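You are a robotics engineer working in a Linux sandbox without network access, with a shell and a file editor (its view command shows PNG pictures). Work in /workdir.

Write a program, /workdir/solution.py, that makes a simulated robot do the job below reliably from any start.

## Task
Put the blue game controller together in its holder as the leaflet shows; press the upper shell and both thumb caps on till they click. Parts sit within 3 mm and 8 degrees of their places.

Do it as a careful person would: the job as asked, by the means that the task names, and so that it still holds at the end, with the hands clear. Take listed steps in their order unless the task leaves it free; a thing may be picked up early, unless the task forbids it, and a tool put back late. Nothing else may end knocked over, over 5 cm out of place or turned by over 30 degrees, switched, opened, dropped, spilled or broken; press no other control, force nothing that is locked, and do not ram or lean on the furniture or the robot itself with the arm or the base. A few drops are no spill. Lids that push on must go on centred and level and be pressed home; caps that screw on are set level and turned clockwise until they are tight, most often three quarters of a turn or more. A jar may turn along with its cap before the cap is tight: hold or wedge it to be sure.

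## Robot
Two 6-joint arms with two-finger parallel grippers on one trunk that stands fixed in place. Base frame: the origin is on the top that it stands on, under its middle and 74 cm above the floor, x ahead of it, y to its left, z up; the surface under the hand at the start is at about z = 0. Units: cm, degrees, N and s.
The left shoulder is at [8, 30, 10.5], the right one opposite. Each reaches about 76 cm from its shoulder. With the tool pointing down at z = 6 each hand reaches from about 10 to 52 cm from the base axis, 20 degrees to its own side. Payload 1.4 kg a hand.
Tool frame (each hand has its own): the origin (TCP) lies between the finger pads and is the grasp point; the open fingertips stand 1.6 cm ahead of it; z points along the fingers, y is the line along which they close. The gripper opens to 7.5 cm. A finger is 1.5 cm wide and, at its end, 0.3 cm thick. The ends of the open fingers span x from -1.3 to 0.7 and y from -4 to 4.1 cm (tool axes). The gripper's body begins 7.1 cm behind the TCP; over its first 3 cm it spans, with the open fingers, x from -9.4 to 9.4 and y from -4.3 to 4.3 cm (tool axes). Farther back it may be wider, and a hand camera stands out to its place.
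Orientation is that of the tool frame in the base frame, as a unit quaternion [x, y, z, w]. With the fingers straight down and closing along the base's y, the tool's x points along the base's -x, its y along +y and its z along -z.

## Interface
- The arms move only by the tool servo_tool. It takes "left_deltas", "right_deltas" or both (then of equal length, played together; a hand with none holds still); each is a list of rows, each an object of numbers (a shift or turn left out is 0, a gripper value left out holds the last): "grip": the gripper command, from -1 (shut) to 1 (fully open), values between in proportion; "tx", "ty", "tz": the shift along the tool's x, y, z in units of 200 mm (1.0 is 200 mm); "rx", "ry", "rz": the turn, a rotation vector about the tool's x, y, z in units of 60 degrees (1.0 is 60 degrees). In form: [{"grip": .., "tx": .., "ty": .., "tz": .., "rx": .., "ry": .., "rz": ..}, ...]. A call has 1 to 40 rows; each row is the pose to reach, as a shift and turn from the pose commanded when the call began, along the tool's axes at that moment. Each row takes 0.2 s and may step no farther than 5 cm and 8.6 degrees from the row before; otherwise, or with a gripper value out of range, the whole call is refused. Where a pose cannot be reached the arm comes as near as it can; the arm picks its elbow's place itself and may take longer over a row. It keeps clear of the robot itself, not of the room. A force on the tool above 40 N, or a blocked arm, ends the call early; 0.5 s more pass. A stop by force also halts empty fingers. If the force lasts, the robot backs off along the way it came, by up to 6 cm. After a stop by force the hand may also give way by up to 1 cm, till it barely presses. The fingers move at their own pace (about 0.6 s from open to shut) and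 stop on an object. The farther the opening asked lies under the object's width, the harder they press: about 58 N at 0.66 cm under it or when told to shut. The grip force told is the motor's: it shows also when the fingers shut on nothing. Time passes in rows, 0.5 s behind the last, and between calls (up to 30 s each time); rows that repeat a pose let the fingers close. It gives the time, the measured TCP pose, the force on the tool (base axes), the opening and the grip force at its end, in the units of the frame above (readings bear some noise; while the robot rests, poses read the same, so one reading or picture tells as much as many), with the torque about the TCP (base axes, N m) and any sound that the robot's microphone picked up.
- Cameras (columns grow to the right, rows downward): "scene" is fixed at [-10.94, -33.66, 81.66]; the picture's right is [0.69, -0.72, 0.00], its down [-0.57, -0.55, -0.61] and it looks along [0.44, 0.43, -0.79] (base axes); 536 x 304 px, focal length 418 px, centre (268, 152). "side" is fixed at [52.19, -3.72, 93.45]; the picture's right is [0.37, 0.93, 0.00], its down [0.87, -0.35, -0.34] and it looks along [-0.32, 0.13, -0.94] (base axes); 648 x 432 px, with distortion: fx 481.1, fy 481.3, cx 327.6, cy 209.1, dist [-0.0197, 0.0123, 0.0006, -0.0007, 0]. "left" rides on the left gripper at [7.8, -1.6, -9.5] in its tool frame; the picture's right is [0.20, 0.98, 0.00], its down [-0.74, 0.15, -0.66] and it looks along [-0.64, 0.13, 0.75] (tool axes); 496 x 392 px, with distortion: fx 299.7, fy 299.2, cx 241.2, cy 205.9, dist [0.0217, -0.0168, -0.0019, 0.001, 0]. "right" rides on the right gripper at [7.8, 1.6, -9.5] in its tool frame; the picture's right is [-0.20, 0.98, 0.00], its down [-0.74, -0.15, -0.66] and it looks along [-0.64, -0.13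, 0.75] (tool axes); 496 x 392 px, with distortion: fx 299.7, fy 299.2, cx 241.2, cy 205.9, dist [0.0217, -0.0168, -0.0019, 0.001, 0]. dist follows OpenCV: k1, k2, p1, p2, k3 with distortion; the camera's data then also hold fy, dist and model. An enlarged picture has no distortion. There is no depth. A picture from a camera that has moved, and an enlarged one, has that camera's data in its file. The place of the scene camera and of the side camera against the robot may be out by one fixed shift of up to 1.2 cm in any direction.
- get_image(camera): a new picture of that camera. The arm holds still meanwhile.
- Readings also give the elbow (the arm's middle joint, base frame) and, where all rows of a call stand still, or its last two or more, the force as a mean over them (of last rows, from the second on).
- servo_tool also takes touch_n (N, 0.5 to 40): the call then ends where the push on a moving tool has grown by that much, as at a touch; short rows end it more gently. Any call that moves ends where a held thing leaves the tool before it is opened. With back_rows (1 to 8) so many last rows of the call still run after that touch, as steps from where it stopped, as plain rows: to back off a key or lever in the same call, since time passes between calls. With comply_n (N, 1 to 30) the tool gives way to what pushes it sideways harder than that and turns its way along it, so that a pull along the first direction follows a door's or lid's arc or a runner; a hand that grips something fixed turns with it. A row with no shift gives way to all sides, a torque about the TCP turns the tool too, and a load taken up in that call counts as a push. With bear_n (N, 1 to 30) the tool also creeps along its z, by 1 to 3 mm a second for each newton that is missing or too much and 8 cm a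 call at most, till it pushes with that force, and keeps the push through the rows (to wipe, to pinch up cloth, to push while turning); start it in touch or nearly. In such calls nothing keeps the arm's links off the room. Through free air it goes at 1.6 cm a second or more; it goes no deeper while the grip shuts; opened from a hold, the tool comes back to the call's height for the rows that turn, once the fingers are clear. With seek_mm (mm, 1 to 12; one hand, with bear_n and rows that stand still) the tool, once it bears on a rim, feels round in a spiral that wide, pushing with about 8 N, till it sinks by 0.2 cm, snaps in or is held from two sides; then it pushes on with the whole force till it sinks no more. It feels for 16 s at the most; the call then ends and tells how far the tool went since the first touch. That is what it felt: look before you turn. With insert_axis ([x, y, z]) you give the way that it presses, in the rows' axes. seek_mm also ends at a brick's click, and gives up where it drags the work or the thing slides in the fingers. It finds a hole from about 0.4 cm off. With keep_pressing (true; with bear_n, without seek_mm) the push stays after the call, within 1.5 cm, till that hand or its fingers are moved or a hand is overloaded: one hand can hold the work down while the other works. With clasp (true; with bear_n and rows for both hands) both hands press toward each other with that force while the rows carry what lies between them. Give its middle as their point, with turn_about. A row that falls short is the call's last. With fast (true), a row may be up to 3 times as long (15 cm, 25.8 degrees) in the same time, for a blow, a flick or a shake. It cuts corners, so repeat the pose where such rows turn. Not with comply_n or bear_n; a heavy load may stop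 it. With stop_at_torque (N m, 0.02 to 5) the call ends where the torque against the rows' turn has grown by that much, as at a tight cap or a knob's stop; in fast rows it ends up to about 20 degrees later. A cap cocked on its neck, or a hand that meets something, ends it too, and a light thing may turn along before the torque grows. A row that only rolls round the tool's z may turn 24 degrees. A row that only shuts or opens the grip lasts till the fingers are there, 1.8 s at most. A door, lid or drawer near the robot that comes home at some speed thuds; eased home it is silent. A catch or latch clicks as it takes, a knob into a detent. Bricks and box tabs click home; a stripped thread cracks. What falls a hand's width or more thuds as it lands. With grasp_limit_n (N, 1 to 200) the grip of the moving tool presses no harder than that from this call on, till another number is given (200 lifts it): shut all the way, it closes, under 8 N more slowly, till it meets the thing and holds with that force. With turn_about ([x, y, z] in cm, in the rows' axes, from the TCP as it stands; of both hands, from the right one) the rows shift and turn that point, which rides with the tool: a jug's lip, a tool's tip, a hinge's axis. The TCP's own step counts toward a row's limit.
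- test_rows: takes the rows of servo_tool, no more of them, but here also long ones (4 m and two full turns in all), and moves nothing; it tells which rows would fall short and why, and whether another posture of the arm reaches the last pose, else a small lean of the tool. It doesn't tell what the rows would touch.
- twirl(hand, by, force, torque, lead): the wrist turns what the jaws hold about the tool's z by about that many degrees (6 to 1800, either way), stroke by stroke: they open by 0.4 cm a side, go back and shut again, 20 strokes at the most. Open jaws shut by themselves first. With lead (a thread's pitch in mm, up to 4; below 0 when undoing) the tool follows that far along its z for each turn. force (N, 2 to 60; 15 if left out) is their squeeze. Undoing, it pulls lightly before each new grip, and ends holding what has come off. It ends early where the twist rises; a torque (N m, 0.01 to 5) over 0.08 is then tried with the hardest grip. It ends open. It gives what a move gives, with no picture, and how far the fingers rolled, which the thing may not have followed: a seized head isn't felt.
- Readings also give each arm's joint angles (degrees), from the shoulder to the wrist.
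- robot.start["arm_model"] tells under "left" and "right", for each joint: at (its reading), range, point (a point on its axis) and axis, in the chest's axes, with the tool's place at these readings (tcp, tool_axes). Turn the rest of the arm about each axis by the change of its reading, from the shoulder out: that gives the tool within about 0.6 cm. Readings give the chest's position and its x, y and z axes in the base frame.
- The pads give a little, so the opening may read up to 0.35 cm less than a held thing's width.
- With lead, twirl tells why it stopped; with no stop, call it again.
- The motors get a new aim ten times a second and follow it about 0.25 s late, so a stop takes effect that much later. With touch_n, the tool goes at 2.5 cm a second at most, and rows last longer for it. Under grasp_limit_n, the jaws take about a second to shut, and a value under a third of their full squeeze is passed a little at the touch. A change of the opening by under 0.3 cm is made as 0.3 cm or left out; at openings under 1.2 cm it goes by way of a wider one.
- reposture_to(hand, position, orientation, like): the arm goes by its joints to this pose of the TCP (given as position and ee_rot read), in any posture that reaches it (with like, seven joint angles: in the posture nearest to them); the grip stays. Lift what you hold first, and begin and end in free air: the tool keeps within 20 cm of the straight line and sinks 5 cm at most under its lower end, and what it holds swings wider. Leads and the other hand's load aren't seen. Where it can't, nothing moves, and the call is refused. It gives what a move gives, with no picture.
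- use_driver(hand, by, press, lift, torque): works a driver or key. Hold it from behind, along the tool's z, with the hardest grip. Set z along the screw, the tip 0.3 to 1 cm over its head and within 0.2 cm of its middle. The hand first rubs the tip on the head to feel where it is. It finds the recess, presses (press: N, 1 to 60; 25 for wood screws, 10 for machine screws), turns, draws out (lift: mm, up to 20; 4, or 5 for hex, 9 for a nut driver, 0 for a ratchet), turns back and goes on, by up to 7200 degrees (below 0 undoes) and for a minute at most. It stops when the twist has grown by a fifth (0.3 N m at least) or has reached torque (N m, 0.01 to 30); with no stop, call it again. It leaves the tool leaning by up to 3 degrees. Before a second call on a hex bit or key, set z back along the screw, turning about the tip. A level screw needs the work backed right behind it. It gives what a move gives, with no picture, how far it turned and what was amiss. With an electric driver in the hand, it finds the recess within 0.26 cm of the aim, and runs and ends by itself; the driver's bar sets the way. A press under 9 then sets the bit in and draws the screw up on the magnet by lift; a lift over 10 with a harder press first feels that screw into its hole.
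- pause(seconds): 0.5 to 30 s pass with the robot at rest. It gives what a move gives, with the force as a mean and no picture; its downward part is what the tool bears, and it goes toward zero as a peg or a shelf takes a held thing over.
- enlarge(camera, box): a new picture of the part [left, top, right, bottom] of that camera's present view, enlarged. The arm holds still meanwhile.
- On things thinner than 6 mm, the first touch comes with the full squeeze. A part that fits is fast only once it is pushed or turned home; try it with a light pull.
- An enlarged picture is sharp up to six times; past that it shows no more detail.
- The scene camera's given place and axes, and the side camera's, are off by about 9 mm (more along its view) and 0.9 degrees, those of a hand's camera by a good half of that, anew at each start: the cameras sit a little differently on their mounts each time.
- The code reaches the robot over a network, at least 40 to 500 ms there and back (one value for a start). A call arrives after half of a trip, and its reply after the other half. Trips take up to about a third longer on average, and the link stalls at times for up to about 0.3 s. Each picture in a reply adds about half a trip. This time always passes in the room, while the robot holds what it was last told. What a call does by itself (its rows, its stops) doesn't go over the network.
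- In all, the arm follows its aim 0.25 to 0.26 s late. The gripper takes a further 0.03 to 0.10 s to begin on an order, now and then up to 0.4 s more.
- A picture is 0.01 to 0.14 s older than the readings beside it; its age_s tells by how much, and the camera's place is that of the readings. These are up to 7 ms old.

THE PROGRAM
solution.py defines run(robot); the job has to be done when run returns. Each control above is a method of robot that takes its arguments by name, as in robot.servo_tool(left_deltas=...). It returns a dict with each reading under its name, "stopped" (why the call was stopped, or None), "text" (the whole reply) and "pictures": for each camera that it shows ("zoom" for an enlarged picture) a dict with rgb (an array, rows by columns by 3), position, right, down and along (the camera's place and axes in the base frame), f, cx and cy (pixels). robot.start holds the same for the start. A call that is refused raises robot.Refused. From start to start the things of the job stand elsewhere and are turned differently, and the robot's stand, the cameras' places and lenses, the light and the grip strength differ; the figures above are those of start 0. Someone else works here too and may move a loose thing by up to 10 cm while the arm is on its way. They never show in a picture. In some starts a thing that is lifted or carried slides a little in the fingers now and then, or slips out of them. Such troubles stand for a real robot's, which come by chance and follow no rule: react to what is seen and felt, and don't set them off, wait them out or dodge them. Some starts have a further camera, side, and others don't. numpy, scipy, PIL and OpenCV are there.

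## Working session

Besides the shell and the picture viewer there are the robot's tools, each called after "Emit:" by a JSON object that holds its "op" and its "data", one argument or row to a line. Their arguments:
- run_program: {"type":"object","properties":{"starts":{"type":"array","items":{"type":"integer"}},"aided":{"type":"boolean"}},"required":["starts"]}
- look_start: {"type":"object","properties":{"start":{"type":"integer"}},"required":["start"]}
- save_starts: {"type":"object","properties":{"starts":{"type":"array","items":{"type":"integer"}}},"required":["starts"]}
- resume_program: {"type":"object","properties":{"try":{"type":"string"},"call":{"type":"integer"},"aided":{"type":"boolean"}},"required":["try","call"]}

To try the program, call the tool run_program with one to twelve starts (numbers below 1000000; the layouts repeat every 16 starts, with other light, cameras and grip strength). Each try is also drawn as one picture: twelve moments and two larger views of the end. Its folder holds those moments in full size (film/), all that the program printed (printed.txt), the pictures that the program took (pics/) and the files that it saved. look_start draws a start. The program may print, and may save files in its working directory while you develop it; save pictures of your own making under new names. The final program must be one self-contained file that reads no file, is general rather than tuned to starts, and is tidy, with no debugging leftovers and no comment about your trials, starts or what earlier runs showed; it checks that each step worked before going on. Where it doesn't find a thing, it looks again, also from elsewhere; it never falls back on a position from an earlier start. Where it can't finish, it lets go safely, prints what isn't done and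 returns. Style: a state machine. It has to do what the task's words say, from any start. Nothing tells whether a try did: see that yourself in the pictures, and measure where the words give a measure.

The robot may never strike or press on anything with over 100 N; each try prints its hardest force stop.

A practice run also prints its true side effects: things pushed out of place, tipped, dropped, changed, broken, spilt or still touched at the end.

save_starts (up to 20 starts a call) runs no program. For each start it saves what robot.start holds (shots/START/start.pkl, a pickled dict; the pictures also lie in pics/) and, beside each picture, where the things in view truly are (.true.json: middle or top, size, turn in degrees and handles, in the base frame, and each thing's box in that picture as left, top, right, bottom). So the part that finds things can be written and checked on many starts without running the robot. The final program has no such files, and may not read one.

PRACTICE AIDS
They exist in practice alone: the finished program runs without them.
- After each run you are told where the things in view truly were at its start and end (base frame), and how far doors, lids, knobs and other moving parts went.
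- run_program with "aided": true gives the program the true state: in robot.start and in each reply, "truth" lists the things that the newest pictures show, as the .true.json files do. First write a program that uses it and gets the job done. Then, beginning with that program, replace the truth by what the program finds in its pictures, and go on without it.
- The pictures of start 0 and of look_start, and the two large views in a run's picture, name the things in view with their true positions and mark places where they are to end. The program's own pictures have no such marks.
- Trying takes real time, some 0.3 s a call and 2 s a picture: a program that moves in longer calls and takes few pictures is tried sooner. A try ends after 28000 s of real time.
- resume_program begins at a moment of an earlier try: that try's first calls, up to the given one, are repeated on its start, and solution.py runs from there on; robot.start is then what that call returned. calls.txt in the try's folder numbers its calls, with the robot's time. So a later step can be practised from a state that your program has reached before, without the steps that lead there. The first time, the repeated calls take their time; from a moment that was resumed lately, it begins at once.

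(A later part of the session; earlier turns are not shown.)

```bash
cd /workdir && cat src/d_fit.py
```

```text
# ---------------------------------------------------------------- fitting meshes to pictures

# Log colour to (brightness, red-green, yellow-blue); brightness counts less, for shadows.
OPPONENT = np.array([[0.25, 0.25, 0.25], [0.9, -0.9, 0.0], [0.5, 0.5, -1.0]], np.float32)


def opponent(rgb):
    return np.log(np.asarray(rgb, np.float32) + 12) @ OPPONENT.T


class View:
    """A picture without distortion, and the pose of its camera."""

    def __init__(self, picture, camera_pose=None):
        self.rgb = np.asarray(picture["rgb"], np.float32)
        self.height, self.width = self.rgb.shape[:2]
        self.f = float(picture["f"])
        self.centre = np.array([picture["cx"], picture["cy"]], float) - 0.5
        if picture.get("dist") is not None:
            K = np.array([[self.f, 0, self.centre[0]], [0, self.f, self.centre[1]], [0, 0, 1]])
            lens = K.copy()
            lens[1, 1] = picture.get("fy", self.f)
            maps = cv2.initUndistortRectifyMap(lens, np.asarray(picture["dist"], float), None, K,
                                               (self.width, self.height), cv2.CV_32FC1)
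            self.rgb = cv2.remap(self.rgb, *maps, cv2.INTER_LINEAR, borderMode=cv2.BORDER_REPLICATE)
        if camera_pose is None:
            axes = np.c_[picture["right"], picture["down"], picture["along"]]
            camera_pose = pose(picture["position"], Rotation.from_matrix(axes).as_matrix())
        self.pose = camera_pose

    def project(self, points):
        """Pixels and depths of points."""
        local = apply(inv(self.pose), points)
        depth = local[..., 2]
        return self.centre + self.f * local[..., :2] / np.maximum(depth, 0.5)[..., None], depth

    def on_plane(self, pixels, height=0.0):
        rays = np.c_[(np.atleast_2d(pixels) - self.centre) / self.f, np.ones(len(np.atleast_2d(pixels)))]
        rays = rays @ self.pose[:3, :3].T
        reach = (height - self.pose[2, 3]) / np.minimum(rays[:, 2], -1e-3)
        return self.pose[:3, 3] + rays * reach[:, None]

    def holds(self, pixels, margin=0.0):
        return ((pixels > margin) & (pixels < np.array([self.width, self.height]) - 1 - margin)).all(-1)

    def box(self, point, size):
        """The part of the picture that shows `size` cm around a point, enlarged six times at most."""
        pixel, depth = self.project(point)
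        whole = np.array([self.width, self.height], float)
        half = whole / 2 * np.clip(self.f * size / max(depth, 1.0) / whole.min(), 1 / 6, 1)
        middle = np.clip(pixel, half, whole - half)
        return np.clip(np.r_[middle - half, middle + half], 0, np.tile(whole, 2)).tolist()

    def sample(self, pixels):
        pixels = np.asarray(pixels, np.float32)
        return cv2.remap(self.rgb, pixels[..., 0], pixels[..., 1], cv2.INTER_LINEAR,
                         borderMode=cv2.BORDER_REPLICATE)


class Render:
    """Tells which face of some placed meshes a view shows at a pixel."""

    def __init__(self, view, placed):
        corners = np.vstack([apply(T, mesh.points)[mesh.faces] for mesh, T in placed])
        colours = np.vstack([mesh.colours for mesh, _ in placed])
        owners = np.concatenate([np.full(len(mesh.faces), k) for k, (mesh, _) in enumerate(placed)])
        normals = np.cross(corners[:, 1] - corners[:, 0], corners[:, 2] - corners[:, 0])
        normals /= np.linalg.norm(normals, axis=1)[:, None] + 1e-12
        pixels, depth = view.project(corners)
        corner = np.concatenate([pixels, np.ones(pixels.shape[:2] + (1,))], -1)
        keep = ((depth > 0.5).all(1) & (np.linalg.det(corner) < -0.02) & (pixels.max(1) > 0).all(1)
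                & (pixels.min(1) < (view.width, view.height)).all(1))
        self.low, self.high = pixels[keep].min(1), pixels[keep].max(1)
        self.weights = np.linalg.inv(corner[keep])
        self.planes = np.vstack([np.einsum("fij,fj->fi", self.weights, 1 / depth[keep]), np.zeros(3)])
        shade = 0.62 + 0.38 * np.maximum(normals[keep, 2:], 0)
        self.colours = np.vstack([colours[keep] * shade, TABLE])
        self.owners = np.r_[owners[keep], -1]

    def faces_at(self, pixels):
        """Index of the nearest face at each pixel; -1 is the table."""
        x, y = pixels[:, :1].astype(np.float32), pixels[:, 1:].astype(np.float32)
        point, face = np.nonzero((x >= self.low[:, 0]) & (x <= self.high[:, 0])
                                 & (y >= self.low[:, 1]) & (y <= self.high[:, 1]))
        where = np.c_[pixels[point], np.ones(len(point))]
        inside = (np.einsum("ni,nij->nj", where, self.weights[face]) > -1e-6).all(1)
        order = np.argsort((where[inside] * self.planes[face[inside]]).sum(1))
        found = np.full(len(pixels), -1)
        found[point[inside][order]] = face[inside][order]
        return found

    def nearness(self, faces, pixels):
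        return (np.c_[pixels, np.ones(len(pixels))] * self.planes[faces]).sum(1)


class Edges:
    """Points on the edges that a placed mesh should show in a view, with their colour steps."""

    def __init__(self, view, mesh, T, others=(), spacing=4.0):
        self.view = view
        ends, depth = view.project(apply(T, mesh.points)[mesh.lines])
        along = ends[:, 1] - ends[:, 0]
        length = np.linalg.norm(along, axis=1) * (depth > 0.5).all(1)
        spacing = max(spacing, np.minimum(length, 500).sum() / 5000)
        total = np.cumsum(np.minimum(length, 2000))
        marks = np.arange(spacing / 2, total[-1], spacing)
        line = np.searchsorted(total, marks)
        share = 1 - (total[line] - marks) / np.minimum(length[line], 2000)
        start, end = mesh.points[mesh.lines[line].T]
        points = start + share[:, None] * (end - start)
        pixels, depth = view.project(apply(T, points))
        normals = np.c_[along[line, 1], -along[line, 0]] / length[line, None]

        render = Render(view, [(mesh, T), *others])
        front, back = render.faces_at(pixels + 1.5 * normals), render.faces_at(pixels - 1.5 * normals)
        nearest = np.maximum(render.nearness(front, pixels), render.nearness(back, pixels))
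        steps = opponent(render.colours[front]) - opponent(render.colours[back])
        size = np.linalg.norm(steps, axis=1)
        keep = view.holds(pixels, 3) & (np.abs(nearest * depth - 1) * depth < 0.02) & (size > 0.1)
        self.line, self.share = line[keep], share[keep]
        self.points, self.pixels, self.normals = points[keep], pixels[keep], normals[keep]
        self.size, self.trust = size[keep], np.ones((keep.sum(), 3), np.float32)
        self.trust[np.linalg.norm(steps[keep, 1:], axis=1) > 0.12, 0] = 0.5
        steps = steps[keep] * self.trust
        self.steps = steps / np.linalg.norm(steps, axis=1)[:, None]

    def __len__(self):
        return len(self.points)

    def strength(self, slope, step):
        """0..1: how sharp some edges are, and how well their colour steps agree with the expected
        ones.  Both are indexed by point first.  Shadows may turn a step round, so each counts a little."""
        extra = (slice(None),) + (None,) * (step.ndim - 2)
        step = step * self.trust[extra]
        agreement = (step * self.steps[extra]).sum(-1) / np.sqrt((step ** 2).sum(-1) + 1e-9)
        slope = (slope ** 2).sum(-1)
        return slope / (slope + (0.012 + 0.03 * self.size[extra]) ** 2) * (0.3 + 0.7 * np.maximum(agreement, 0))

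    def search(self, reach):
        """Find the likeliest edges across each point: their offsets in pixels and strengths."""
        offsets = np.arange(-int(reach) - 4, int(reach) + 4.5, 0.5)
        across = self.pixels[:, None] + offsets[:, None] * self.normals[:, None]
        tangent = self.normals[:, None, ::-1] * (1, -1)
        colour = sum(self.view.sample(across + k * tangent) for k in (-1.5, 0, 1.5)) / 3
        slope = 2 * ndimage.gaussian_filter1d(colour, 1.6, axis=1, order=1)
        step = ndimage.gaussian_filter1d(opponent(colour), 3.2, axis=1, order=1)
        strength = self.strength((slope / (colour + 12)) @ OPPONENT.T, step)
        steepness = np.linalg.norm(slope, axis=2)
        before, here, after = steepness[:, :-2], steepness[:, 1:-1], steepness[:, 2:]
        peaks = strength[:, 1:-1] * ((here > before) & (here >= after))
        exact = offsets[1:-1] + 0.25 * (after - before) / np.maximum(2 * here - before - after, 1e-6)
        best = np.argsort(-peaks, axis=1)[:, :4]
        self.offsets = np.take_along_axis(exact, best, 1)
        self.strengths = np.take_along_axis(peaks, best, 1)

    def match(self, T, spread):
        """Distance of each point, placed by T, to its likeliest edge, and the belief in it."""
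        pixels, _ = self.view.project(apply(T, self.points))
        gaps = self.offsets - ((pixels - self.pixels) * self.normals).sum(1)[:, None]
        belief = self.strengths * np.exp(-0.5 * (gaps / spread) ** 2)
        best = belief.argmax(1)[:, None]
        return np.take_along_axis(gaps, best, 1)[:, 0], np.take_along_axis(belief, best, 1)[:, 0]

    def jacobian(self, T):
        """Pixels that each point moves across its edge for each unit of a step of T."""
        world = apply(T, self.points)
        pixels, depth = self.view.project(world)
        local = np.c_[self.view.f * self.normals, -((pixels - self.view.centre) * self.normals).sum(1)]
        shift = (local / depth[:, None]) @ self.view.pose[:3, :3].T
        return np.c_[shift, np.radians(np.cross(world - T[:3, 3], shift))]


class Fit:
    """The pose at which a mesh best explains the edges in some views.

    `slack` holds the standard deviations of the guess along and about its own axes.  `score`
    is the share of the expected edges that were found, `doubt` the deviations that remain.
    """

    def __init__(self, views, mesh, guess, slack, others=(), reach=8.0, start=None):
        axes = np.kron(np.eye(2), guess[:3, :3])
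        prior = axes @ np.diag(1 / np.asarray(slack, float) ** 2) @ axes.T
        self.pose = guess if start is None else start
        self.score, self.count, self.doubt = 0.0, 0, np.asarray(slack, float)
        for spreads in ((reach, reach, reach / 1.5, reach / 2), (reach / 2, reach / 3, 2, 1.5), (1.5, 1, 1)):
            edges = [e for e in (Edges(v, mesh, self.pose, others) for v in views) if len(e) > 5]
            if not edges:
                self.score = 0.0
                return
            for e in edges:
                e.search(1.5 * spreads[0])
            for spread in spreads:
                gap, belief = np.hstack([e.match(self.pose, spread) for e in edges])
                J = np.vstack([e.jacobian(self.pose) for e in edges])
                weighted = J.T * belief / (1.3 * spread) ** 2
                information = weighted @ J + prior
                pull = weighted @ gap + prior @ step_between(self.pose, guess)
                self.pose = nudged(self.pose, np.linalg.solve(information, pull))
        belief = np.concatenate([e.match(self.pose, 1.2)[1] for e in edges])
        self.score, self.count = float(belief.mean()), len(belief)
        self.doubt = np.sqrt(np.diag(np.linalg.inv(information)))


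def sweep(view, mesh, guesses, radius, others=(), keep=1):
    """Slide the edges of each guessed pose over the picture, by up to `radius` cm.

    Gives the best (score, pose) pairs; the poses keep their heights.
    """
    depth = view.project(guesses[0][:3, 3])[1]
    cell = max(1.0, view.f / depth * np.ptp(mesh.points[:, :2], axis=0).max() / 70, view.f / depth * radius / 28)
    colours = opponent(cv2.GaussianBlur(view.rgb, (0, 0), 0.7 * cell))
    rows, columns = int(view.height / cell), int(view.width / cell)
    shrink = np.float32([[cell, 0, 0], [0, cell, 0]])
    colours = cv2.warpAffine(colours, shrink, (columns, rows), flags=cv2.INTER_LINEAR | cv2.WARP_INVERSE_MAP)
    span = int(radius * view.f / depth / cell) + 1
    slopes = [np.pad(g, ((span + 1,) * 2, (span + 1,) * 2, (0, 0))) for g in np.gradient(colours, axis=(1, 0))]
    windows = [np.lib.stride_tricks.sliding_window_view(g, (2 * span + 1,) * 2, (0, 1)) for g in slopes]
    results = []
    for guess in guesses:
        edges = Edges(view, mesh, guess, others, spacing=max(2.5, 2 * cell))
        if len(edges) < 8:
            continue
        x, y = np.round(edges.pixels / cell).astype(int).T + 1
        normals = edges.normals.astype(np.float32)[:, :, None, None, None]
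        gradient = np.moveaxis(windows[0][y, x] * normals[:, 0] + windows[1][y, x] * normals[:, 1], 1, -1)
        scores = edges.strength(0.6 * gradient, gradient).mean(0)
        row, column = np.unravel_index(scores.argmax(), scores.shape)
        middle = apply(guess, edges.points.mean(0))
        shifted = view.project(middle)[0] + cell * np.array([column - span, row - span])
        shift = view.on_plane(shifted, middle[2])[0] - middle
        results.append((float(scores.max()), pose(shift) @ guess))
    return sorted(results, key=lambda r: -r[0])[:keep]


def close_fit(views, mesh, guess, slack, others=(), radius=0.3):
    """The better of two fits: one that sets out from the guess, and one from the best place within a radius of it."""
    starts = [guess] + [T for _, T in sweep(views[0], mesh, [guess], radius, others)]
    rough = max((Fit(views[:1], mesh, guess, slack, others, 5.0, start) for start in starts), key=lambda fit: fit.score)
    return Fit(views, mesh, guess, slack, others, 4.0, rough.pose)
```

```bash
cd /workdir && cat src/e_arm.py src/f_room.py
```

```text
# ---------------------------------------------------------------- arms and hands

DOWN = pose(rotation=np.diag([-1.0, 1.0, -1.0]))
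FINGER_TIP, FULL_OPENING = 1.8, 7.5
RAIL = np.array(list(itertools.product(np.linspace(-9.4, 0.7, 6), (-4.3, -2, 0, 2, 4.3), (-7.1, -10))))
WRIST_MOTOR = np.array(list(itertools.product((0, 3, 5.9), (-3, 0, 3), (-3, 3))))
FINGER_EDGE = np.array([(x, min(0.2 + 0.27 * depth, 2.4) if depth < 6 else 2.4, FINGER_TIP - depth)
                        for depth in (0, 0.6, 1.3, 2.1, 3.1, 4.3, 6.4, 8.7)
                        for x in np.linspace(0.7, -0.44 - depth, 4)])


def raised(T, by):
    return pose((0, 0, by)) @ T


def backed(tool, rise):
    """A tool pose drawn back along the fingers until it has risen by so much."""
    return tool @ pose((0, 0, rise / tool[2, 2]))


def line(start, goal, pace):
    """Poses on the straight way to a goal, `pace` cm apart at most."""
    step = step_between(start, goal)
    count = int(max(norm(step[:3]) / pace, norm(step[3:]) / 8.0)) + 1
    return [nudged(start, step * k / count) for k in range(1, count + 1)]


class Arm:
    """Kinematics of one arm, and balls that enclose it."""

    def __init__(self, start, side):
        model = start["arm_model"][side]
        chest = pose(start["chest position"], np.array(start["chest axes"]).T)
        self.moving = [k for k, (low, high) in enumerate(model["range"]) if high > low]
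        self.at, self.range, points, axes = (np.array(model[key], float)[self.moving]
                                             for key in ("at", "range", "point", "axis"))
        self.points = apply(chest, points)
        self.axes = axes @ chest[:3, :3].T / np.linalg.norm(axes, axis=1)[:, None]
        self.tool = chest @ pose(model["tcp"], Rotation.from_matrix(np.array(model["tool_axes"]).T).as_matrix())
        self.base = self.points[0, :2]
        camera = View(start["pictures"][side]).pose
        self.camera = inv(reading_of(start, side)) @ camera

    def chain(self, joints):
        """The tool's pose, and a point on each joint's axis with that axis."""
        R, shift, points, axes = np.eye(3), np.zeros(3), [], []
        for angle, point, axis in zip(joints - self.at, self.points, self.axes):
            points.append(R @ point + shift)
            axes.append(R @ axis)
            R = R @ turn(axis * angle)
            shift = points[-1] - R @ point
        return pose(shift, R) @ self.tool, np.array(points), np.array(axes)

    def bearing(self, T):
        """Direction in which the wrist stands out from the base when the tool is at T."""
        wrist = apply(T, apply(inv(self.tool), self.points[-1]))[:2] - self.base
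        return np.degrees(np.arctan2(wrist[1], wrist[0]))

    def distance(self, T):
        return norm(T[:2, 3] - self.base)

    def solve(self, T, margin=3.0):
        """Joint angles that put the tool at T, or None."""
        if not 8 < self.distance(T) < 68:
            return None
        joints = self.at.copy()
        swing = wrap(self.bearing(T) - self.bearing(self.tool))
        joints[0] += swing * self.axes[0, 2]
        joints[-1] = wrap(joints[-1] + (yaw_of(T @ inv(self.tool)) - swing) * self.axes[-1, 2])
        if abs(joints[-1]) > self.range[-1, 1] + 30:
            return None
        weights = np.array([1, 1, 1, 0.35, 0.35, 0.35])
        for _ in range(14):
            joints = np.clip(joints, self.range[:, 0] + margin, self.range[:, 1] - margin)
            tool, points, axes = self.chain(joints)
            miss = weights * np.r_[T[:3, 3] - tool[:3, 3],
                                   np.degrees(cv2.Rodrigues(T[:3, :3] @ tool[:3, :3].T)[0].ravel())]
            if norm(miss) < 0.05:
                return joints
            J = weights[:, None] * np.vstack([np.radians(np.cross(axes, tool[:3, 3] - points)).T, axes.T])
            step = np.linalg.solve(J.T @ J + 2e-4 * np.eye(6), J.T @ miss)
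            joints = joints + step * min(1.0, 30 / np.abs(step).max())
        return None

    def balls(self, joints, opening, tool=None):
        """Rows of x, y, z and radius that outline the arm and its hand."""
        model, points, axes = self.chain(joints)
        share = np.linspace(0, 1, 6)[:, None]
        links = np.vstack([points[1] + share[2:] * (points[2] - points[1]), points[2] + share * (points[3] - points[2])])
        wrist = pose(points[4], np.c_[axes[4], np.cross(axes[5], axes[4]), axes[5]])
        fingers = FINGER_EDGE + (0, opening / 2, 0)
        hand = np.vstack([self.camera[:3, 3] - 1.1 * self.camera[:3, 2], RAIL, fingers, fingers * (1, -1, 1)])
        centres = np.vstack([links, apply(model if tool is None else tool, hand), apply(wrist, WRIST_MOTOR)])
        return np.c_[centres, np.r_[np.full(len(links), 4.6), 2.0, np.zeros(len(centres) - len(links) - 1)]]


def reading_of(reply, side):
    return pose(reply[side + "_position"], Rotation.from_quat(reply[side + "_ee_rot"]).as_matrix())


class Camera:
    def __init__(self, robot, name):
        self.robot, self.name = robot, name
        self.lens = View(robot.start["pictures"][name])
        self.doubt = np.array([0.7, 1.0, 1.0])

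    def look(self, at=None, size=None):
        """The whole view, or `size` cm around a point enlarged."""
        if at is None:
            return View(self.robot.get_image(camera=self.name)["pictures"][self.name], self.lens.pose)
        return View(self.robot.enlarge(camera=self.name, box=self.lens.box(at, size))["pictures"]["zoom"], self.lens.pose)

    def in_front(self):
        """Placed meshes that belong to the camera's own carrier."""
        return []

    def anchor(self, seen, truth):
        """Put the camera's pose right by a thing that a fit has placed at `seen`."""
        self.lens.pose = truth @ inv(seen.pose) @ self.lens.pose


class Hand(Camera):
    """One hand with its camera.

    The readings are some millimetres and degrees off.  `error` is the step that puts them right,
    as far as the pictures have told, in axes that swing with the arm; `doubt` is how unsure the
    height and the two tilts still are.  `pose` is the reading put right.
    """

    def __init__(self, robot, name):
        super().__init__(robot, name)
        self.arm = Arm(robot.start, name)
        self.mount, self.calibrated = self.arm.camera, False
        self.error, self.doubt = np.zeros(6), np.array([0.5, 3.0, 3.0])
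        self.joints = np.array(robot.start[name + "_joint angles"], float)[self.arm.moving]
        self.note(robot.start)
        self.home = self.aim = self.read

    def note(self, reply):
        joints = np.array(reply[self.name + "_joint angles"], float)[self.arm.moving]
        grown = np.hypot(self.doubt, norm(joints - self.joints) * np.array([0.006, 0.02, 0.02]))
        self.doubt = np.maximum(self.doubt, np.minimum(grown, (0.4, 1.2, 1.2)))
        self.reply, self.joints = reply, joints
        self.read = reading_of(reply, self.name)
        self.opening = float(reply[self.name + "_width"])
        self.force = np.array(reply[self.name + "_ft_force"], float)

    def swing(self, T):
        return np.kron(np.eye(2), turn((0, 0, self.arm.bearing(T))))

    def put_right(self, reading):
        return nudged(reading, self.swing(reading) @ self.error)

    @property
    def pose(self):
        return self.put_right(self.read)

    def reading_for(self, T):
        rough = nudged(T, -self.swing(T) @ self.error)
        return nudged(T, -self.swing(rough) @ self.error)

    def anchor(self, seen, truth):
        self.error = self.swing(self.read).T @ step_between(self.read, truth @ inv(seen.pose) @ self.pose)
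        self.doubt = np.minimum(self.doubt, np.maximum(3 * seen.doubt[2:5], (0.08, 0.3, 0.3)))

    # ------------------------------------------------ moving

    def play(self, poses, opening=None, gain=1.0, **options):
        """Run through poses, one a row, and give the reason for a stop.

        The soft joints lag behind `aim`, the reading that they were last sent to.  `gain` is the
        share of that lag which is made up for: none where the hand touches something.
        """
        self.aim = nudged(self.aim, gain * step_between(self.aim, self.read))
        readings = [self.reading_for(T) for T in poses]
        readings = line(self.aim, readings[0], 4.5) + readings[1:]
        for first in range(0, len(readings), 40):
            rows = []
            for T in readings[first:first + 40]:
                move = inv(self.aim) @ T
                values = np.r_[move[:3, 3] / 20, turn_vector(move) / 60]
                rows.append(dict(zip(("tx", "ty", "tz", "rx", "ry", "rz"), values.tolist())))
                if opening is not None:
                    rows[-1]["grip"] = float(np.clip(2 * opening / FULL_OPENING - 1, -1, 1))
            self.note(self.robot.servo_tool(**{self.name + "_deltas": rows}, **options))
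            self.aim = self.read if self.reply["stopped"] or "bear_n" in options else T
            if self.reply["stopped"]:
                return self.reply["stopped"]
        return None

    def go(self, goal, opening=None, pace=3.0, gain=1.0, **options):
        start = nudged(self.aim, gain * step_between(self.aim, self.read))
        return self.play(line(self.put_right(start), goal, pace), opening, gain, **options)

    def settle(self, goal, within=0.1, pace=3.0):
        """Go to a pose, and make up for the joints' friction in further small moves."""
        stopped = self.go(goal, pace=pace, gain=0.7)
        for _ in range(3):
            miss = step_between(self.pose, goal)
            if stopped or norm(miss[:3]) + norm(miss[3:]) / 15 < within or self.force[2] > 7:
                break
            stopped = self.go(goal, gain=0.6)
        return stopped

    def set_fingers(self, opening, **options):
        self.play([self.put_right(self.aim)], opening, 0.0, **options)

    # ------------------------------------------------ looking

    def look(self, at=None, size=None):
        self.lens.pose = self.pose @ self.mount
        return super().look(at, size)

    def in_front(self):
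        return [(finger_mesh(self.opening), self.pose)]

    def calibrate(self):
        """Find out from the fingers in the picture how the camera sits on its mount."""
        mesh, tool = self.in_front()[0]
        views = [self.look(), self.look(apply(tool, (-1, 0, -1)), self.opening + 3)]
        guesses = [pose(views[0].pose[:3, 2] * depth) @ tool for depth in np.arange(-1.2, 1.3, 0.3)]
        fits = [Fit(views[:1], mesh, T, (0.5, 0.5, 0.5, 0.4, 0.4, 0.4), reach=6)
                for _, T in sweep(views[0], mesh, guesses, 1.3, keep=3)]
        rough = max(fits, key=lambda fit: fit.score).pose
        fit = Fit(views, mesh, pose(rough[:3, 3], tool[:3, :3]), (0.5, 0.5, 0.5, 0.1, 0.1, 0.1), reach=5, start=rough)
        if fit.score > 0.4:
            self.mount, self.calibrated = inv(fit.pose) @ views[0].pose, True


# ---------------------------------------------------------------- what is in the way

class Solid:
    """A convex obstacle: the hull of some corners."""

    def __init__(self, corners):
        planes = np.unique(ConvexHull(corners).equations.round(5), axis=0)
        self.normals, self.offsets = planes[:, :3], -planes[:, 3]

    def gaps(self, points):
        return (points @ self.normals.T - self.offsets).max(-1)

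    def hides(self, eye, points, margin):
        """Whether the line of sight to each point comes closer than `margin`."""
        outside = self.normals @ eye - self.offsets - margin
        rate = (points - eye) @ self.normals.T
        share = -outside / np.where(np.abs(rate) < 1e-6, 1e-6, rate)
        enters = np.where(rate <= -1e-6, share, 0).max(-1)
        leaves = np.where(rate > -1e-6, share, 1).min(-1)
        return np.maximum(enters, 0) < np.minimum(leaves, 1)


def block(T, low, high):
    return Solid(apply(T, list(itertools.product(*zip(low, high)))))


def bounds(mesh, T):
    return block(T, mesh.points.min(0) - (0, 0, 3), mesh.points.max(0))


def furniture(holder):
    """The fixed things of the station, which is laid out round the holder: the two leaflet
    stands and the side wall; and on the robot's own stand the camera pole."""
    section = [(15.2, -5), (27.3, 26.5), (37, 26.5), (37, -5)]
    stands = [Solid(apply(holder, [(middle + x, y, z) for x in (-21, 21) for y, z in section])) for middle in (0, 62)]
    return stands + [block(holder, (-60, -99, -9), (-33.5, 99, 150)), block(np.eye(4), (-4.5, -4.5, -9), (4.5, 4.5, 40))]


def gripper_solids(tool, opening):
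    fingers = np.split(apply(tool, finger_mesh(opening).points), 2)
    return [Solid(finger) for finger in fingers] + [block(tool, (-9.4, -6.2, -12), (0.2, 6.2, -6))]


class Room:
    """Judges poses and finds routes for one hand."""

    def __init__(self, hand, other_hand, fixed, loose):
        self.hand, self.arm, self.fixed, self.loose = hand, hand.arm, fixed, loose
        self.other = other_hand.arm.balls(other_hand.joints, FULL_OPENING)[::2]

    def gaps(self, joints, tool, opening):
        """The least gaps in cm to the fixed and to the loose things."""
        balls = self.arm.balls(joints, opening, tool)
        apart = cdist(balls[:, :3], self.other[:, :3]) - balls[:, 3:] - self.other[:, 3]
        above = (balls[:, 2] - balls[:, 3])[balls[:, 3] > 0]
        fixed, loose = ([(thing.gaps(balls[:, :3]) - balls[:, 3]).min() for thing in things]
                        for things in (self.fixed, self.loose))
        return min([apart.min() - 2, above.min() + 1] + fixed), min([9.0] + loose)

    def cost(self, tool, opening, rise):
        """How awkward it is to come down on a tool pose from `rise` above it; inf if it can't be done."""
        total = 0.0
        for T in (tool, backed(tool, rise)):
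            joints = self.arm.solve(T)
            if joints is None:
                return np.inf
            fixed, loose = self.gaps(joints, T, opening)
            if fixed < 0.3:
                return np.inf
            spare = np.minimum(joints - self.arm.range[:, 0], self.arm.range[:, 1] - joints).min()
            total += (max(3.0 - fixed, 0) ** 3 + 20 * max(0.8 - loose, 0) ** 2 + (max(12 - spare, 0) / 5) ** 2
                      + (joints[-1] / 120) ** 2 + (max(20 - joints[2], 0) / 5) ** 2)
        return total

    def leg(self, first, second):
        """Poses and joint angles on the way between two (pose, joints) stops, at an even climb."""
        (A, a), (B, b) = first, second
        count = 1
        while True:
            shares = np.arange(count + 1) / count
            joints = [a + share * (b - a) for share in shares]
            poses = [self.arm.chain(q)[0] for q in joints]
            ends = step_between(poses[0], A), step_between(poses[-1], B)
            poses = [nudged(T, ends[0] + share * (ends[1] - ends[0])) for T, share in zip(poses, shares)]
            for T, share in zip(poses, shares):
                T[2, 3] = A[2, 3] + share * (B[2, 3] - A[2, 3])
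            steps = [step_between(S, T) for S, T in zip(poses, poses[1:])]
            excess = max(max(norm(s[:3]) / 3.5, norm(s[3:]) / 7.5) for s in steps)
            if excess <= 1:
                return list(zip(poses, joints))[1:]
            count = int(count * excess) + 1

    def route(self, goal, opening):
        """Poses that lead to the goal clear of the fixed things, or None."""
        ends = [(self.hand.pose, self.hand.joints), (goal, self.arm.solve(goal, margin=0.0))]
        if ends[1][1] is None:
            return None
        needed = min([1.5] + [self.gaps(joints, T, opening)[0] - 0.3 for T, joints in ends])
        height = max(T[2, 3] for T, _ in ends)
        bearings = [self.arm.bearing(T) for T, _ in ends]
        rolls = [joints[-1] for _, joints in ends]
        detours = [()]
        for radius in (34, 28, 40):
            first, last = ((radius, bearing, roll) for bearing, roll in zip(bearings, rolls))
            detours += [(first,), (last,), (first, last)]
            for bearing in (np.mean(bearings), -20, -40):
                detours += [((radius, bearing, 0),), (first, (radius, bearing, rolls[0]), (radius, bearing, rolls[1]), last)]
        for detour in detours:
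            vias = [self.waypoint(*via, height) for via in detour]
            stops = [ends[0], *((T, self.arm.solve(T, margin=0.0)) for T in vias), ends[1]]
            if any(joints is None for _, joints in stops):
                continue
            way = [step for pair in zip(stops, stops[1:]) for step in self.leg(*pair)]
            if all(self.gaps(joints, T, opening)[0] >= needed for T, joints in way):
                return [T for T, _ in way]
        return None

    def waypoint(self, radius, bearing, roll, height):
        """The tool pointing straight down from a wrist at this radius and bearing."""
        wrist = apply(inv(self.arm.tool), self.arm.points[-1])
        return (flat(*self.arm.base, height, bearing) @ flat(radius, yaw=roll * self.arm.axes[-1, 2])
                @ DOWN @ pose((-wrist[0], -wrist[1], 0)))
```

```bash
cd /workdir && cat src/g_parts.py src/h_bench.py src/i_plan.py
```

```text
# ---------------------------------------------------------------- the parts and how they are held

class Hold:
    """A way to hold a part: the tool's yaw against it, the width between the pads, the height
    of the fingertips above its underside and the middle of the pinch."""

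    def __init__(self, yaw, width, tip, middle=(0.0, 0.0)):
        self.yaw, self.width, self.tip, self.middle = yaw, width, tip, middle

    def tool(self, lean=0.0, cant=0.0):
        """The tool's pose in the part's frame.  A lean points the fingers away from the hand
        camera, a cant tips them sideways."""
        tool = DOWN @ pose(rotation=turn((0, -lean, 0)))
        corners = apply(tool, [(0.7, 0, FINGER_TIP), (-0.44, 0, FINGER_TIP)])
        pinch = corners[:, 0].mean() + 0.1 - 0.011 * lean
        return (flat(*self.middle, self.tip, self.yaw) @ pose(rotation=turn((cant, 0, 0)))
                @ pose((-pinch, 0, -corners[:, 2].min())) @ tool)


class Part:
    """A part of the controller.

    It looks the same after a turn by `period`.  From above it shows as a patch of `tint` whose
    area lies within `areas`.  `seat` is its place in the holder's frame, `entry` the height above
    that at which it may first touch, and `guides` names what it is lined up with.  `holds` serve
    to seat it, `spare_holds` only to move it about the table.  `pose` is where it lies, if known.
    """

    least_score, squeeze = 0.4, 30

    def __init__(self, name, mesh, period, tint, areas, seat, entry, guides, holds, spare_holds=(), clicks=False):
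        self.name, self.mesh, self.period, self.tint, self.areas = name, mesh, period, tint, areas
        self.seat, self.entry, self.guides, self.clicks = seat, entry, guides, clicks
        self.holds, self.spare_holds = holds, list(spare_holds)
        self.round = period < 90
        self.yaws = [0.0] if self.round else np.arange(0, period, 7.5)
        self.size = np.ptp(mesh.points, axis=0)
        self.broad = self.size[0] * self.size[1] > 12
        self.middle = (mesh.points.min(0) + mesh.points.max(0)) / 2
        self.outline = np.vstack([mesh.points[mesh.lines].mean(1), mesh.points])
        self.pose = None

    def turned(self, T):
        """All the poses at which the part looks as it does at T."""
        return [T @ flat(yaw=yaw) for yaw in np.arange(0, 360, self.period)]


def controller_parts():
    """The parts in the order of the leaflet."""
    def all_round(width, tip):
        return [Hold(yaw, width, tip) for yaw in (90, 60, 120, 30, 150)]

    def motor(name, mesh, x):
        return Part(name, mesh, 15, "warm", (0.7, 16), flat(x, -2.36, FLOOR), 0.62, shell, all_round(1.98, 1.1))

    def cap(name, x):
        return Part(name, cap_shape, 15, "dark", (1.2, 16), board @ flat(x, 0, 1.29), 0.8,
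                    ("board", "upper shell", "lower shell"), all_round(2.0, 0.75), clicks=True)

    shell, board, cap_shape = ("lower shell",), flat(0, 1.83, POST_TOP), cap_mesh()
    return [
        motor("red motor", motor_mesh((150, 45, 35), 0.84), -5.92),
        motor("yellow motor", motor_mesh((160, 130, 20), 0.595), 5.92),
        Part("battery", battery_mesh(), 180, "light", (4, 36), flat(0, 1.8, FLOOR), 0.35, shell,
             [Hold(90, 4.8, 0.55), Hold(0, 3.02, 0.55), Hold(180, 3.02, 0.55)]),
        Part("board", board_mesh(), 360, "green", (8, 90), board, 0.6, shell,
             [Hold(yaw, 2.4, 0.2, (0, -0.8)) for yaw in (90, 270)],
             [Hold(yaw, 1.58, 0.4, (x, 0)) for yaw in range(0, 360, 90) for x in (5, -5)]
             + [Hold(yaw, 0.42, 1.4, (x, 0)) for yaw in range(15, 360, 30) for x in (5, -5)]),
        Part("key row", key_row_mesh(), 180, "warm", (1.5, 18), board @ flat(0, 1.448, 0.255), 0.33, ("board",),
             [Hold(90, 4.39, 0.9), Hold(0, 0.84, 0.75), Hold(180, 0.84, 0.75)],
             [Hold(0, 0.84, 0.7, (x, 0)) for x in (1.15, -1.15)]),
        Part("cross key", cross_key_mesh(), 90, "light", (1.5, 16), board @ flat(0, -0.8, 0.255), 0.33, ("board",),
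             [Hold(90, 2.2, 0.85)], [Hold(45, 2.12, 0.7)]),
        Part("upper shell", upper_shell_mesh(), 360, "blue", (35, 190), flat(0, 0, RIM), 1.0, ("lower shell", "plate"),
             [Hold(yaw, 5.59, 0.7, (0, 1.83)) for yaw in (0, 180)],
             [Hold(yaw + 9 * side, 3.85, 0.7, (5.9 * side, -2.2)) for yaw in (90, 270) for side in (1, -1)],
             clicks=True),
        cap("left thumb cap", -5.0),
        cap("right thumb cap", 5.0),
    ]


# ---------------------------------------------------------------- the bench and what lies on it

CELL, CLUTTER_HEIGHT = 0.5, 2.4
CELLS = np.stack(np.meshgrid(np.arange(4, 72, CELL), np.arange(-55, 90, CELL), [0.0], indexing="ij"), -1)[:, :, 0]
EMPTY_HOLDER = joined([(PLATE, np.eye(4)), (LOWER_SHELL, np.eye(4))])
FACING_YAW = -90.0


def at_cells(grid, points):
    index = np.round((points[..., :2] - CELLS[0, 0, :2]) / CELL).astype(int)
    return grid[tuple(np.moveaxis(np.clip(index, 0, np.array(grid.shape) - 1), -1, 0))]


def in_sight(view, cells, solids, slant):
    """Which cells a view shows, at less than `slant` degrees from straight above."""
    pixels, depth = view.project(cells)
    eye = view.pose[:3, 3]
    shown = view.holds(pixels, 4) & (depth > 1)
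    shown &= np.linalg.norm(cells[..., :2] - eye[:2], axis=-1) < eye[2] * np.tan(np.radians(slant))
    for solid in solids:
        shown[shown] = ~solid.hides(eye, cells[shown], 0.4)
    return shown


class TopView:
    """A view laid out on the table's cells, with its colours told against the table's."""

    def __init__(self, view, shown):
        colours = opponent(view.sample(view.project(CELLS)[0]))
        greenest = np.quantile(colours[shown, 1], 0.6)
        table = np.median(colours[shown & (colours[..., 1] <= greenest)], axis=0)
        light, red, yellow = np.moveaxis(colours - table, -1, 0)
        self.view, self.shown = view, shown
        self.bare = (np.hypot(red, yellow) < 0.11) & (light < 0.3)
        grey = (red > 0.08) & (yellow > -0.3)
        self.tints = {"warm": (red > 0.25) & (yellow > 0.3), "blue": yellow < -0.3,
                      "green": (red < -0.11) & (yellow > -0.2), "light": grey & (light > 0.15),
                      "dark": grey & (light < -0.22) & (yellow < 0.2)}

    def blobs(self, tint, height):
        """Middle and area of each patch of a tint, for things of about this height."""
        mask = ndimage.binary_closing(self.tints[tint] & self.shown, np.ones((3, 3)))
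        labels, count = ndimage.label(mask, np.ones((3, 3)))
        for label in range(1, count + 1):
            cells = CELLS[labels == label]
            yield self.view.on_plane(self.view.project(cells.mean(0))[0], height)[0], len(cells) * CELL ** 2


class Clutter:
    """The cells on which something stands, as one obstacle."""

    def __init__(self, taken):
        self.distance = ndimage.distance_transform_edt(~taken) * CELL

    def gaps(self, points):
        return np.maximum(at_cells(self.distance, points), points[..., 2] - CLUTTER_HEIGHT)


class Bench:
    """What is known about the holder, the parts and the table round them."""

    def __init__(self, robot):
        self.left, self.right = Hand(robot, "left"), Hand(robot, "right")
        self.cameras = [Camera(robot, name) for name in ("scene", "side") if name in robot.start["pictures"]]
        self.parts = controller_parts()
        self.built = {"plate": (PLATE, np.eye(4)), "lower shell": (LOWER_SHELL, np.eye(4))}
        self.free, self.taken = np.zeros((2, *CELLS.shape[:2]), bool)
        self.holder = None

    # ------------------------------------------------ the holder

    def find_holder(self, camera):
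        """Look for the lower shell on its plate."""
        view = camera.look()
        shown = in_sight(view, CELLS, [], 72) & (CELLS[..., 0] < 55) & (np.abs(CELLS[..., 1] - 10) < 50)
        if shown.sum() < 400:
            return False
        blobs = [(middle, area) for middle, area in TopView(view, shown).blobs("blue", RIM) if area > 30]
        fits = [self.locate(camera, EMPTY_HOLDER, middle, 3.0, FACING_YAW + np.arange(-30, 31, 5)) for middle, _ in blobs]
        best = max(fits, key=lambda fit: fit.score, default=None)
        if best is not None and best.score > 0.3:
            self.put_holder(flat(*best.pose[:2, 3], 0, yaw_of(best.pose)))
        return self.holder is not None

    def put_holder(self, T):
        self.holder, self.furniture = T, furniture(T)
        local = apply(inv(T), CELLS)
        self.table = (local[..., 0] > -31.5) & (local[..., 1] < 37)
        self.table &= np.all([solid.gaps(CELLS) > 0 for solid in self.furniture], axis=0)

    def assembly(self, names=None):
        """The named things in the holder as one mesh, and the others as placed meshes."""
        names = list(self.built) if names is None else names
        return (joined([self.built[name] for name in names]),
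                [(mesh, self.holder @ T) for name, (mesh, T) in self.built.items() if name not in names])

    def assembly_height(self):
        return self.assembly()[0].points[:, 2].max()

    def sight_holder(self, camera, view, radius):
        """Fit the holder, if the view shows it."""
        corners = apply(self.holder, OUTLINE @ np.eye(2, 3))
        if in_sight(view, corners, self.blinds(camera), 66).mean() < 0.5:
            return None
        mesh, front = self.assembly()[0], camera.in_front()
        guess = sweep(view, mesh, [self.holder @ flat(yaw=yaw) for yaw in (-6, -3, 0, 3, 6)], radius, front)
        if not guess:
            return None
        fit = close_fit([view], mesh, guess[0][1], (1, 1, *camera.doubt, 4), front)
        return fit if fit.score > 0.42 else None

    # ------------------------------------------------ the parts

    def blinds(self, camera):
        """Solids that hide the table from a camera."""
        return self.furniture + (gripper_solids(camera.pose, camera.opening) if isinstance(camera, Hand) else [])

    @staticmethod
    def slack(camera, size, is_round):
        """How far a thing that stands on the table may seem to be off; a small one can't tell the tilt."""
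        tilts = camera.doubt[1:] if size[0] * size[1] > 12 else (0.1, 0.1)
        return 1, 1, camera.doubt[0], *tilts, 0.01 if is_round else 6

    def locate(self, camera, mesh, near, radius, yaws, view=None):
        """Fit a mesh that stands on the table, at one of some yaws, within a radius of a point."""
        size = np.ptp(mesh.points, axis=0)
        view = view or camera.look((*near[:2], size[2] / 2), norm(size) + 2 * radius)
        front, middle = camera.in_front(), (mesh.points.min(0) + mesh.points.max(0)) / 2
        guesses = [flat(*near[:2], 0, yaw) @ flat(*-middle[:2]) for yaw in yaws]
        slack = self.slack(camera, size, len(yaws) == 1)
        starts = [T for _, T in sweep(view, mesh, guesses, radius, front, keep=3)] or guesses[:1]
        return max((close_fit([view], mesh, T, slack, front) for T in starts), key=lambda fit: fit.score)

    def missing(self):
        """The parts that aren't known to lie anywhere; of two that look alike only the first."""
        loose = [part for part in self.parts if part.name not in self.built]
        return [part for k, part in enumerate(loose)
                if part.pose is None and all(part.mesh is not other.mesh for other in loose[:k])]

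    def search(self, camera):
        """Look for the missing parts in a camera's view."""
        view = camera.look()
        holder = self.sight_holder(camera, view, 5.0)
        if holder is not None:
            camera.anchor(holder, self.holder)
            view.pose = self.holder @ inv(holder.pose) @ view.pose
        shown = in_sight(view, CELLS, self.blinds(camera) + [bounds(PLATE, self.holder)], 66) & self.table
        if shown.sum() < 200:
            return
        top = TopView(view, shown)
        for tint in top.tints:
            for middle, area in top.blobs(tint, 1.0):
                self.identify(camera, middle, [part for part in self.missing()
                                               if part.tint == tint and part.areas[0] <= area <= part.areas[1]])
        self.chart(camera, view)

    def identify(self, camera, middle, parts):
        """Take a closer look at a blob that may be one of some parts."""
        if not parts or any(norm(apply(part.pose, part.middle)[:2] - middle[:2]) < 2.5
                            for part in self.lying() if part.tint == parts[0].tint):
            return
        size = max(norm(part.size) for part in parts)
        radius = 1.0 + size / 8
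        view = camera.look(middle, size + 2 * radius)
        rivals = [part for part in self.parts if part.tint == parts[0].tint and part.name not in self.built
                  and (part in parts or norm(part.size - parts[0].size) < 0.1 and part.mesh is not parts[0].mesh)]
        fits = [self.locate(camera, part.mesh, middle, radius, part.yaws, view) for part in rivals]
        fit, part = max(zip(fits, rivals), key=lambda pair: pair[0].score)
        if part in parts and fit.score > part.least_score:
            part.pose = flat(*fit.pose[:2, 3], 0, yaw_of(fit.pose))

    def lying(self, but=None):
        return [part for part in self.parts if part.pose is not None and part is not but]

    # ------------------------------------------------ room on the table

    def things(self, but=None):
        """Solids round the holder and the parts."""
        return ([bounds(PLATE, self.holder), bounds(self.assembly(list(self.built)[1:])[0], self.holder)]
                + [bounds(part.mesh, part.pose) for part in self.lying(but)])

    def chart(self, camera, view):
        """Note which cells a hand's view shows bare and which taken by things that aren't known."""
        shown = in_sight(view, CELLS, self.blinds(camera) + self.things(), 58) & self.table
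        if isinstance(camera, Hand) and shown.sum() > 200:
            bare = ndimage.binary_closing(TopView(view, shown).bare | ~shown, border_value=1)
            self.free[shown], self.taken[shown] = bare[shown], ~bare[shown]

    def covered_by(self, part, margin):
        return np.zeros_like(self.free) if part is None or part.pose is None else (
            bounds(part.mesh, part.pose).gaps(CELLS) < margin)

    def room(self, hand, part=None, loose=True):
        """The obstacles for a hand that handles a part."""
        things = self.things(part) + [Clutter(self.taken & ~self.covered_by(part, 1.2) | ~self.table)] if loose else []
        return Room(hand, self.right if hand is self.left else self.left, self.furniture, things)

    def elbow_room(self, part):
        """For each cell, the distance to the nearest one on which the part can't be set down."""
        free = (self.free | self.covered_by(part, 1.2)) & self.table
        free &= np.all([thing.gaps(CELLS) > 0 for thing in self.things(part)], axis=0)
        return ndimage.distance_transform_edt(ndimage.binary_closing(free)) * CELL

    def viewpoint(self, unseen):
        """The hand and pose that show the most of the unseen cells, and all the cells that they show."""
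        cells, options = CELLS[unseen][::8], []
        for hand in (self.left, self.right):
            room = self.room(hand, loose=False)
            for (radius, height, pitch), bearing, roll in itertools.product(
                    ((14, 12, 5), (24, 12, 0), (34, 12, 0), (44, 12, 0), (24, 20, 18), (34, 20, 18)),
                    range(-80, 81, 16), (-105, -70, -35, 0, 35, 70, 105)):
                T = room.waypoint(radius, bearing, 0, height) @ pose(rotation=turn((0, -pitch, 0)) @ turn((0, 0, roll)))
                T = T @ pose(rotation=turn((0, 15 * (abs(roll) > 60), 0)))
                options.append((self.shows(hand, T, cells).sum() * (1.0 if hand is self.left else 0.6), hand, T, room))
        for gain, hand, T, room in sorted(options, key=lambda option: -option[0]):
            if gain > 12 and room.cost(T, FULL_OPENING, 0.0) < 5 and room.route(T, FULL_OPENING):
                return hand, T, self.shows(hand, T, CELLS)
        return None

    def shows(self, hand, T, cells):
        hand.lens.pose = T @ hand.mount
        return in_sight(hand.lens, cells, self.furniture[:2] + gripper_solids(T, FULL_OPENING), 55)

    def work_area(self):
        """The cells on which parts may lie: from the side wall to the next station, within reach."""
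        reach = np.min([np.linalg.norm(CELLS[..., :2] - hand.arm.base, axis=-1) for hand in (self.left, self.right)], 0)
        return self.table & (apply(inv(self.holder), CELLS)[..., 0] < 40) & (reach > 7) & (reach < 60) & (CELLS[..., 0] > 8)


# ---------------------------------------------------------------- planning a move

HOVER = 5.5


class Move:
    """One pick and place.  `grasp` is the tool's pose in the part's frame, and `spot` the pose
    on the table at which the part is set down, or None if it goes to its seat."""

    def __init__(self, cost, hand, part, hold, grasp, source, opening):
        self.cost, self.hand, self.part, self.hold = cost, hand, part, hold
        self.grasp, self.source, self.opening = grasp, source, opening
        self.spot = None


class Planner:
    """Chooses how to bring a part to its seat: at once, or by way of a free spot on the table."""

    def __init__(self, bench, part):
        self.bench, self.part = bench, part
        self.rooms = {hand: bench.room(hand, part) for hand in (bench.left, bench.right)}
        free = bench.room(bench.left, part, loose=False)
        self.seating = {hold: free.cost(bench.holder @ part.seat @ hold.tool(), hold.width + 1, 2.0)
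                        for hold in part.holds}

    def picks(self, hand, source, hold, lean=0.0, cant=0.0, extra=0.0):
        """The feasible moves that take the part from a pose with a given hold."""
        grasp, moves = hold.tool(lean, cant), []
        for T in self.part.turned(source):
            for slack, risk in ((1.6, 0.0), (0.9, 3.0)):
                opening = min(max(hold.width, 0.8) + slack, FULL_OPENING)
                cost = self.rooms[hand].cost(T @ grasp, opening, HOVER)
                if cost < np.inf:
                    moves.append(Move(cost + risk + extra, hand, self.part, hold, grasp, T, opening))
                if cost < 3:
                    break
        return moves

    def direct(self, source):
        """The best move from a pose to the seat, or None."""
        holds = [hold for hold in self.part.holds if self.seating[hold] < np.inf]
        if self.part.round:
            holds = sorted(holds, key=self.seating.get)[:1]
        moves = [move for hold in holds for move in self.picks(self.bench.left, source, hold, extra=self.seating[hold])]
        return min(moves, key=lambda move: move.cost, default=None)

    def any_picks(self):
        """Moves that only lift the part, the least awkward first."""
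        part, moves = self.part, []
        holds = part.holds[:1] if part.round else part.holds + part.spare_holds
        for lean, cant in ((0, 0), (15, 0), (27, 0), (36, 0), (15, 14), (15, -14), (32, 14), (32, -14)):
            awkward = (lean / 18) ** 2 + abs(cant) / 3
            if len(moves) > 1 and moves[1].cost < awkward:
                continue
            for hand, hold in itertools.product(self.rooms, holds):
                if not cant or hold.width < 2.3 and part.size[0] < 6:
                    offside = norm(hold.middle) / 4 * (hold not in part.holds) + (hold.width < 0.6)
                    moves += self.picks(hand, part.pose, hold, lean, cant, awkward + offside)
            moves.sort(key=lambda move: move.cost)
        return moves

    def spots(self, hand, elbow_room):
        """Free places on the table as (awkwardness, x, y), the best first."""
        cells, room = CELLS[::5, ::5], elbow_room[::5, ::5]
        reach = [np.linalg.norm(cells[..., :2] - arm.base, axis=-1) for arm in (hand.arm, self.bench.left.arm)]
        way = sum(np.linalg.norm(cells - T[:3, 3], axis=-1) for T in (self.part.pose, self.bench.holder))
        cost = sum(((distance - 30) / 14) ** 2 for distance in reach) + way / 30
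        cost += np.maximum(self.part.size[0] / 2 + 3 - room, 0) / 2
        fits = room > self.part.size[1] / 3 + 0.8
        return sorted(zip(cost[fits], *cells[fits].T[:2]))[:60]

    def relay(self, moves):
        """Give one of the moves a free spot, if possible one from which the part goes straight to its seat."""
        part, best, least = self.part, None, np.inf
        elbow_room = self.bench.elbow_room(part)
        for awkward, x, y in self.spots(moves[0].hand, elbow_room):
            for T in (flat(x, y, 0, yaw) @ flat(*-part.middle[:2]) for yaw in range(0, 360, 30)):
                room = at_cells(elbow_room, apply(T, part.outline)).min()
                base = awkward + max(2.5 - room, 0) ** 2 * 2
                if room < 0.8 or base + moves[0].cost > least - 0.5:
                    continue
                cost, k = min((base + move.cost + self.rooms[move.hand].cost(T @ move.grasp, move.opening, HOVER), k)
                              for k, move in enumerate(moves[:4]))
                if cost < least:
                    onward = self.direct(T)
                    cost += 30 + 2 * self.bench.left.arm.distance(T) if onward is None else onward.cost
                    if cost < least:
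                        best, least, spot = moves[k], cost, T
        if best is not None:
            best.spot = spot
        return best

    def choose(self, to_seat):
        direct = self.direct(self.part.pose) if to_seat else None
        if direct is not None and direct.cost < 5:
            return direct
        moves = self.any_picks()
        if direct is not None and direct.cost < moves[0].cost + 5:
            return direct
        return (self.relay(moves) if moves else None) or direct
```

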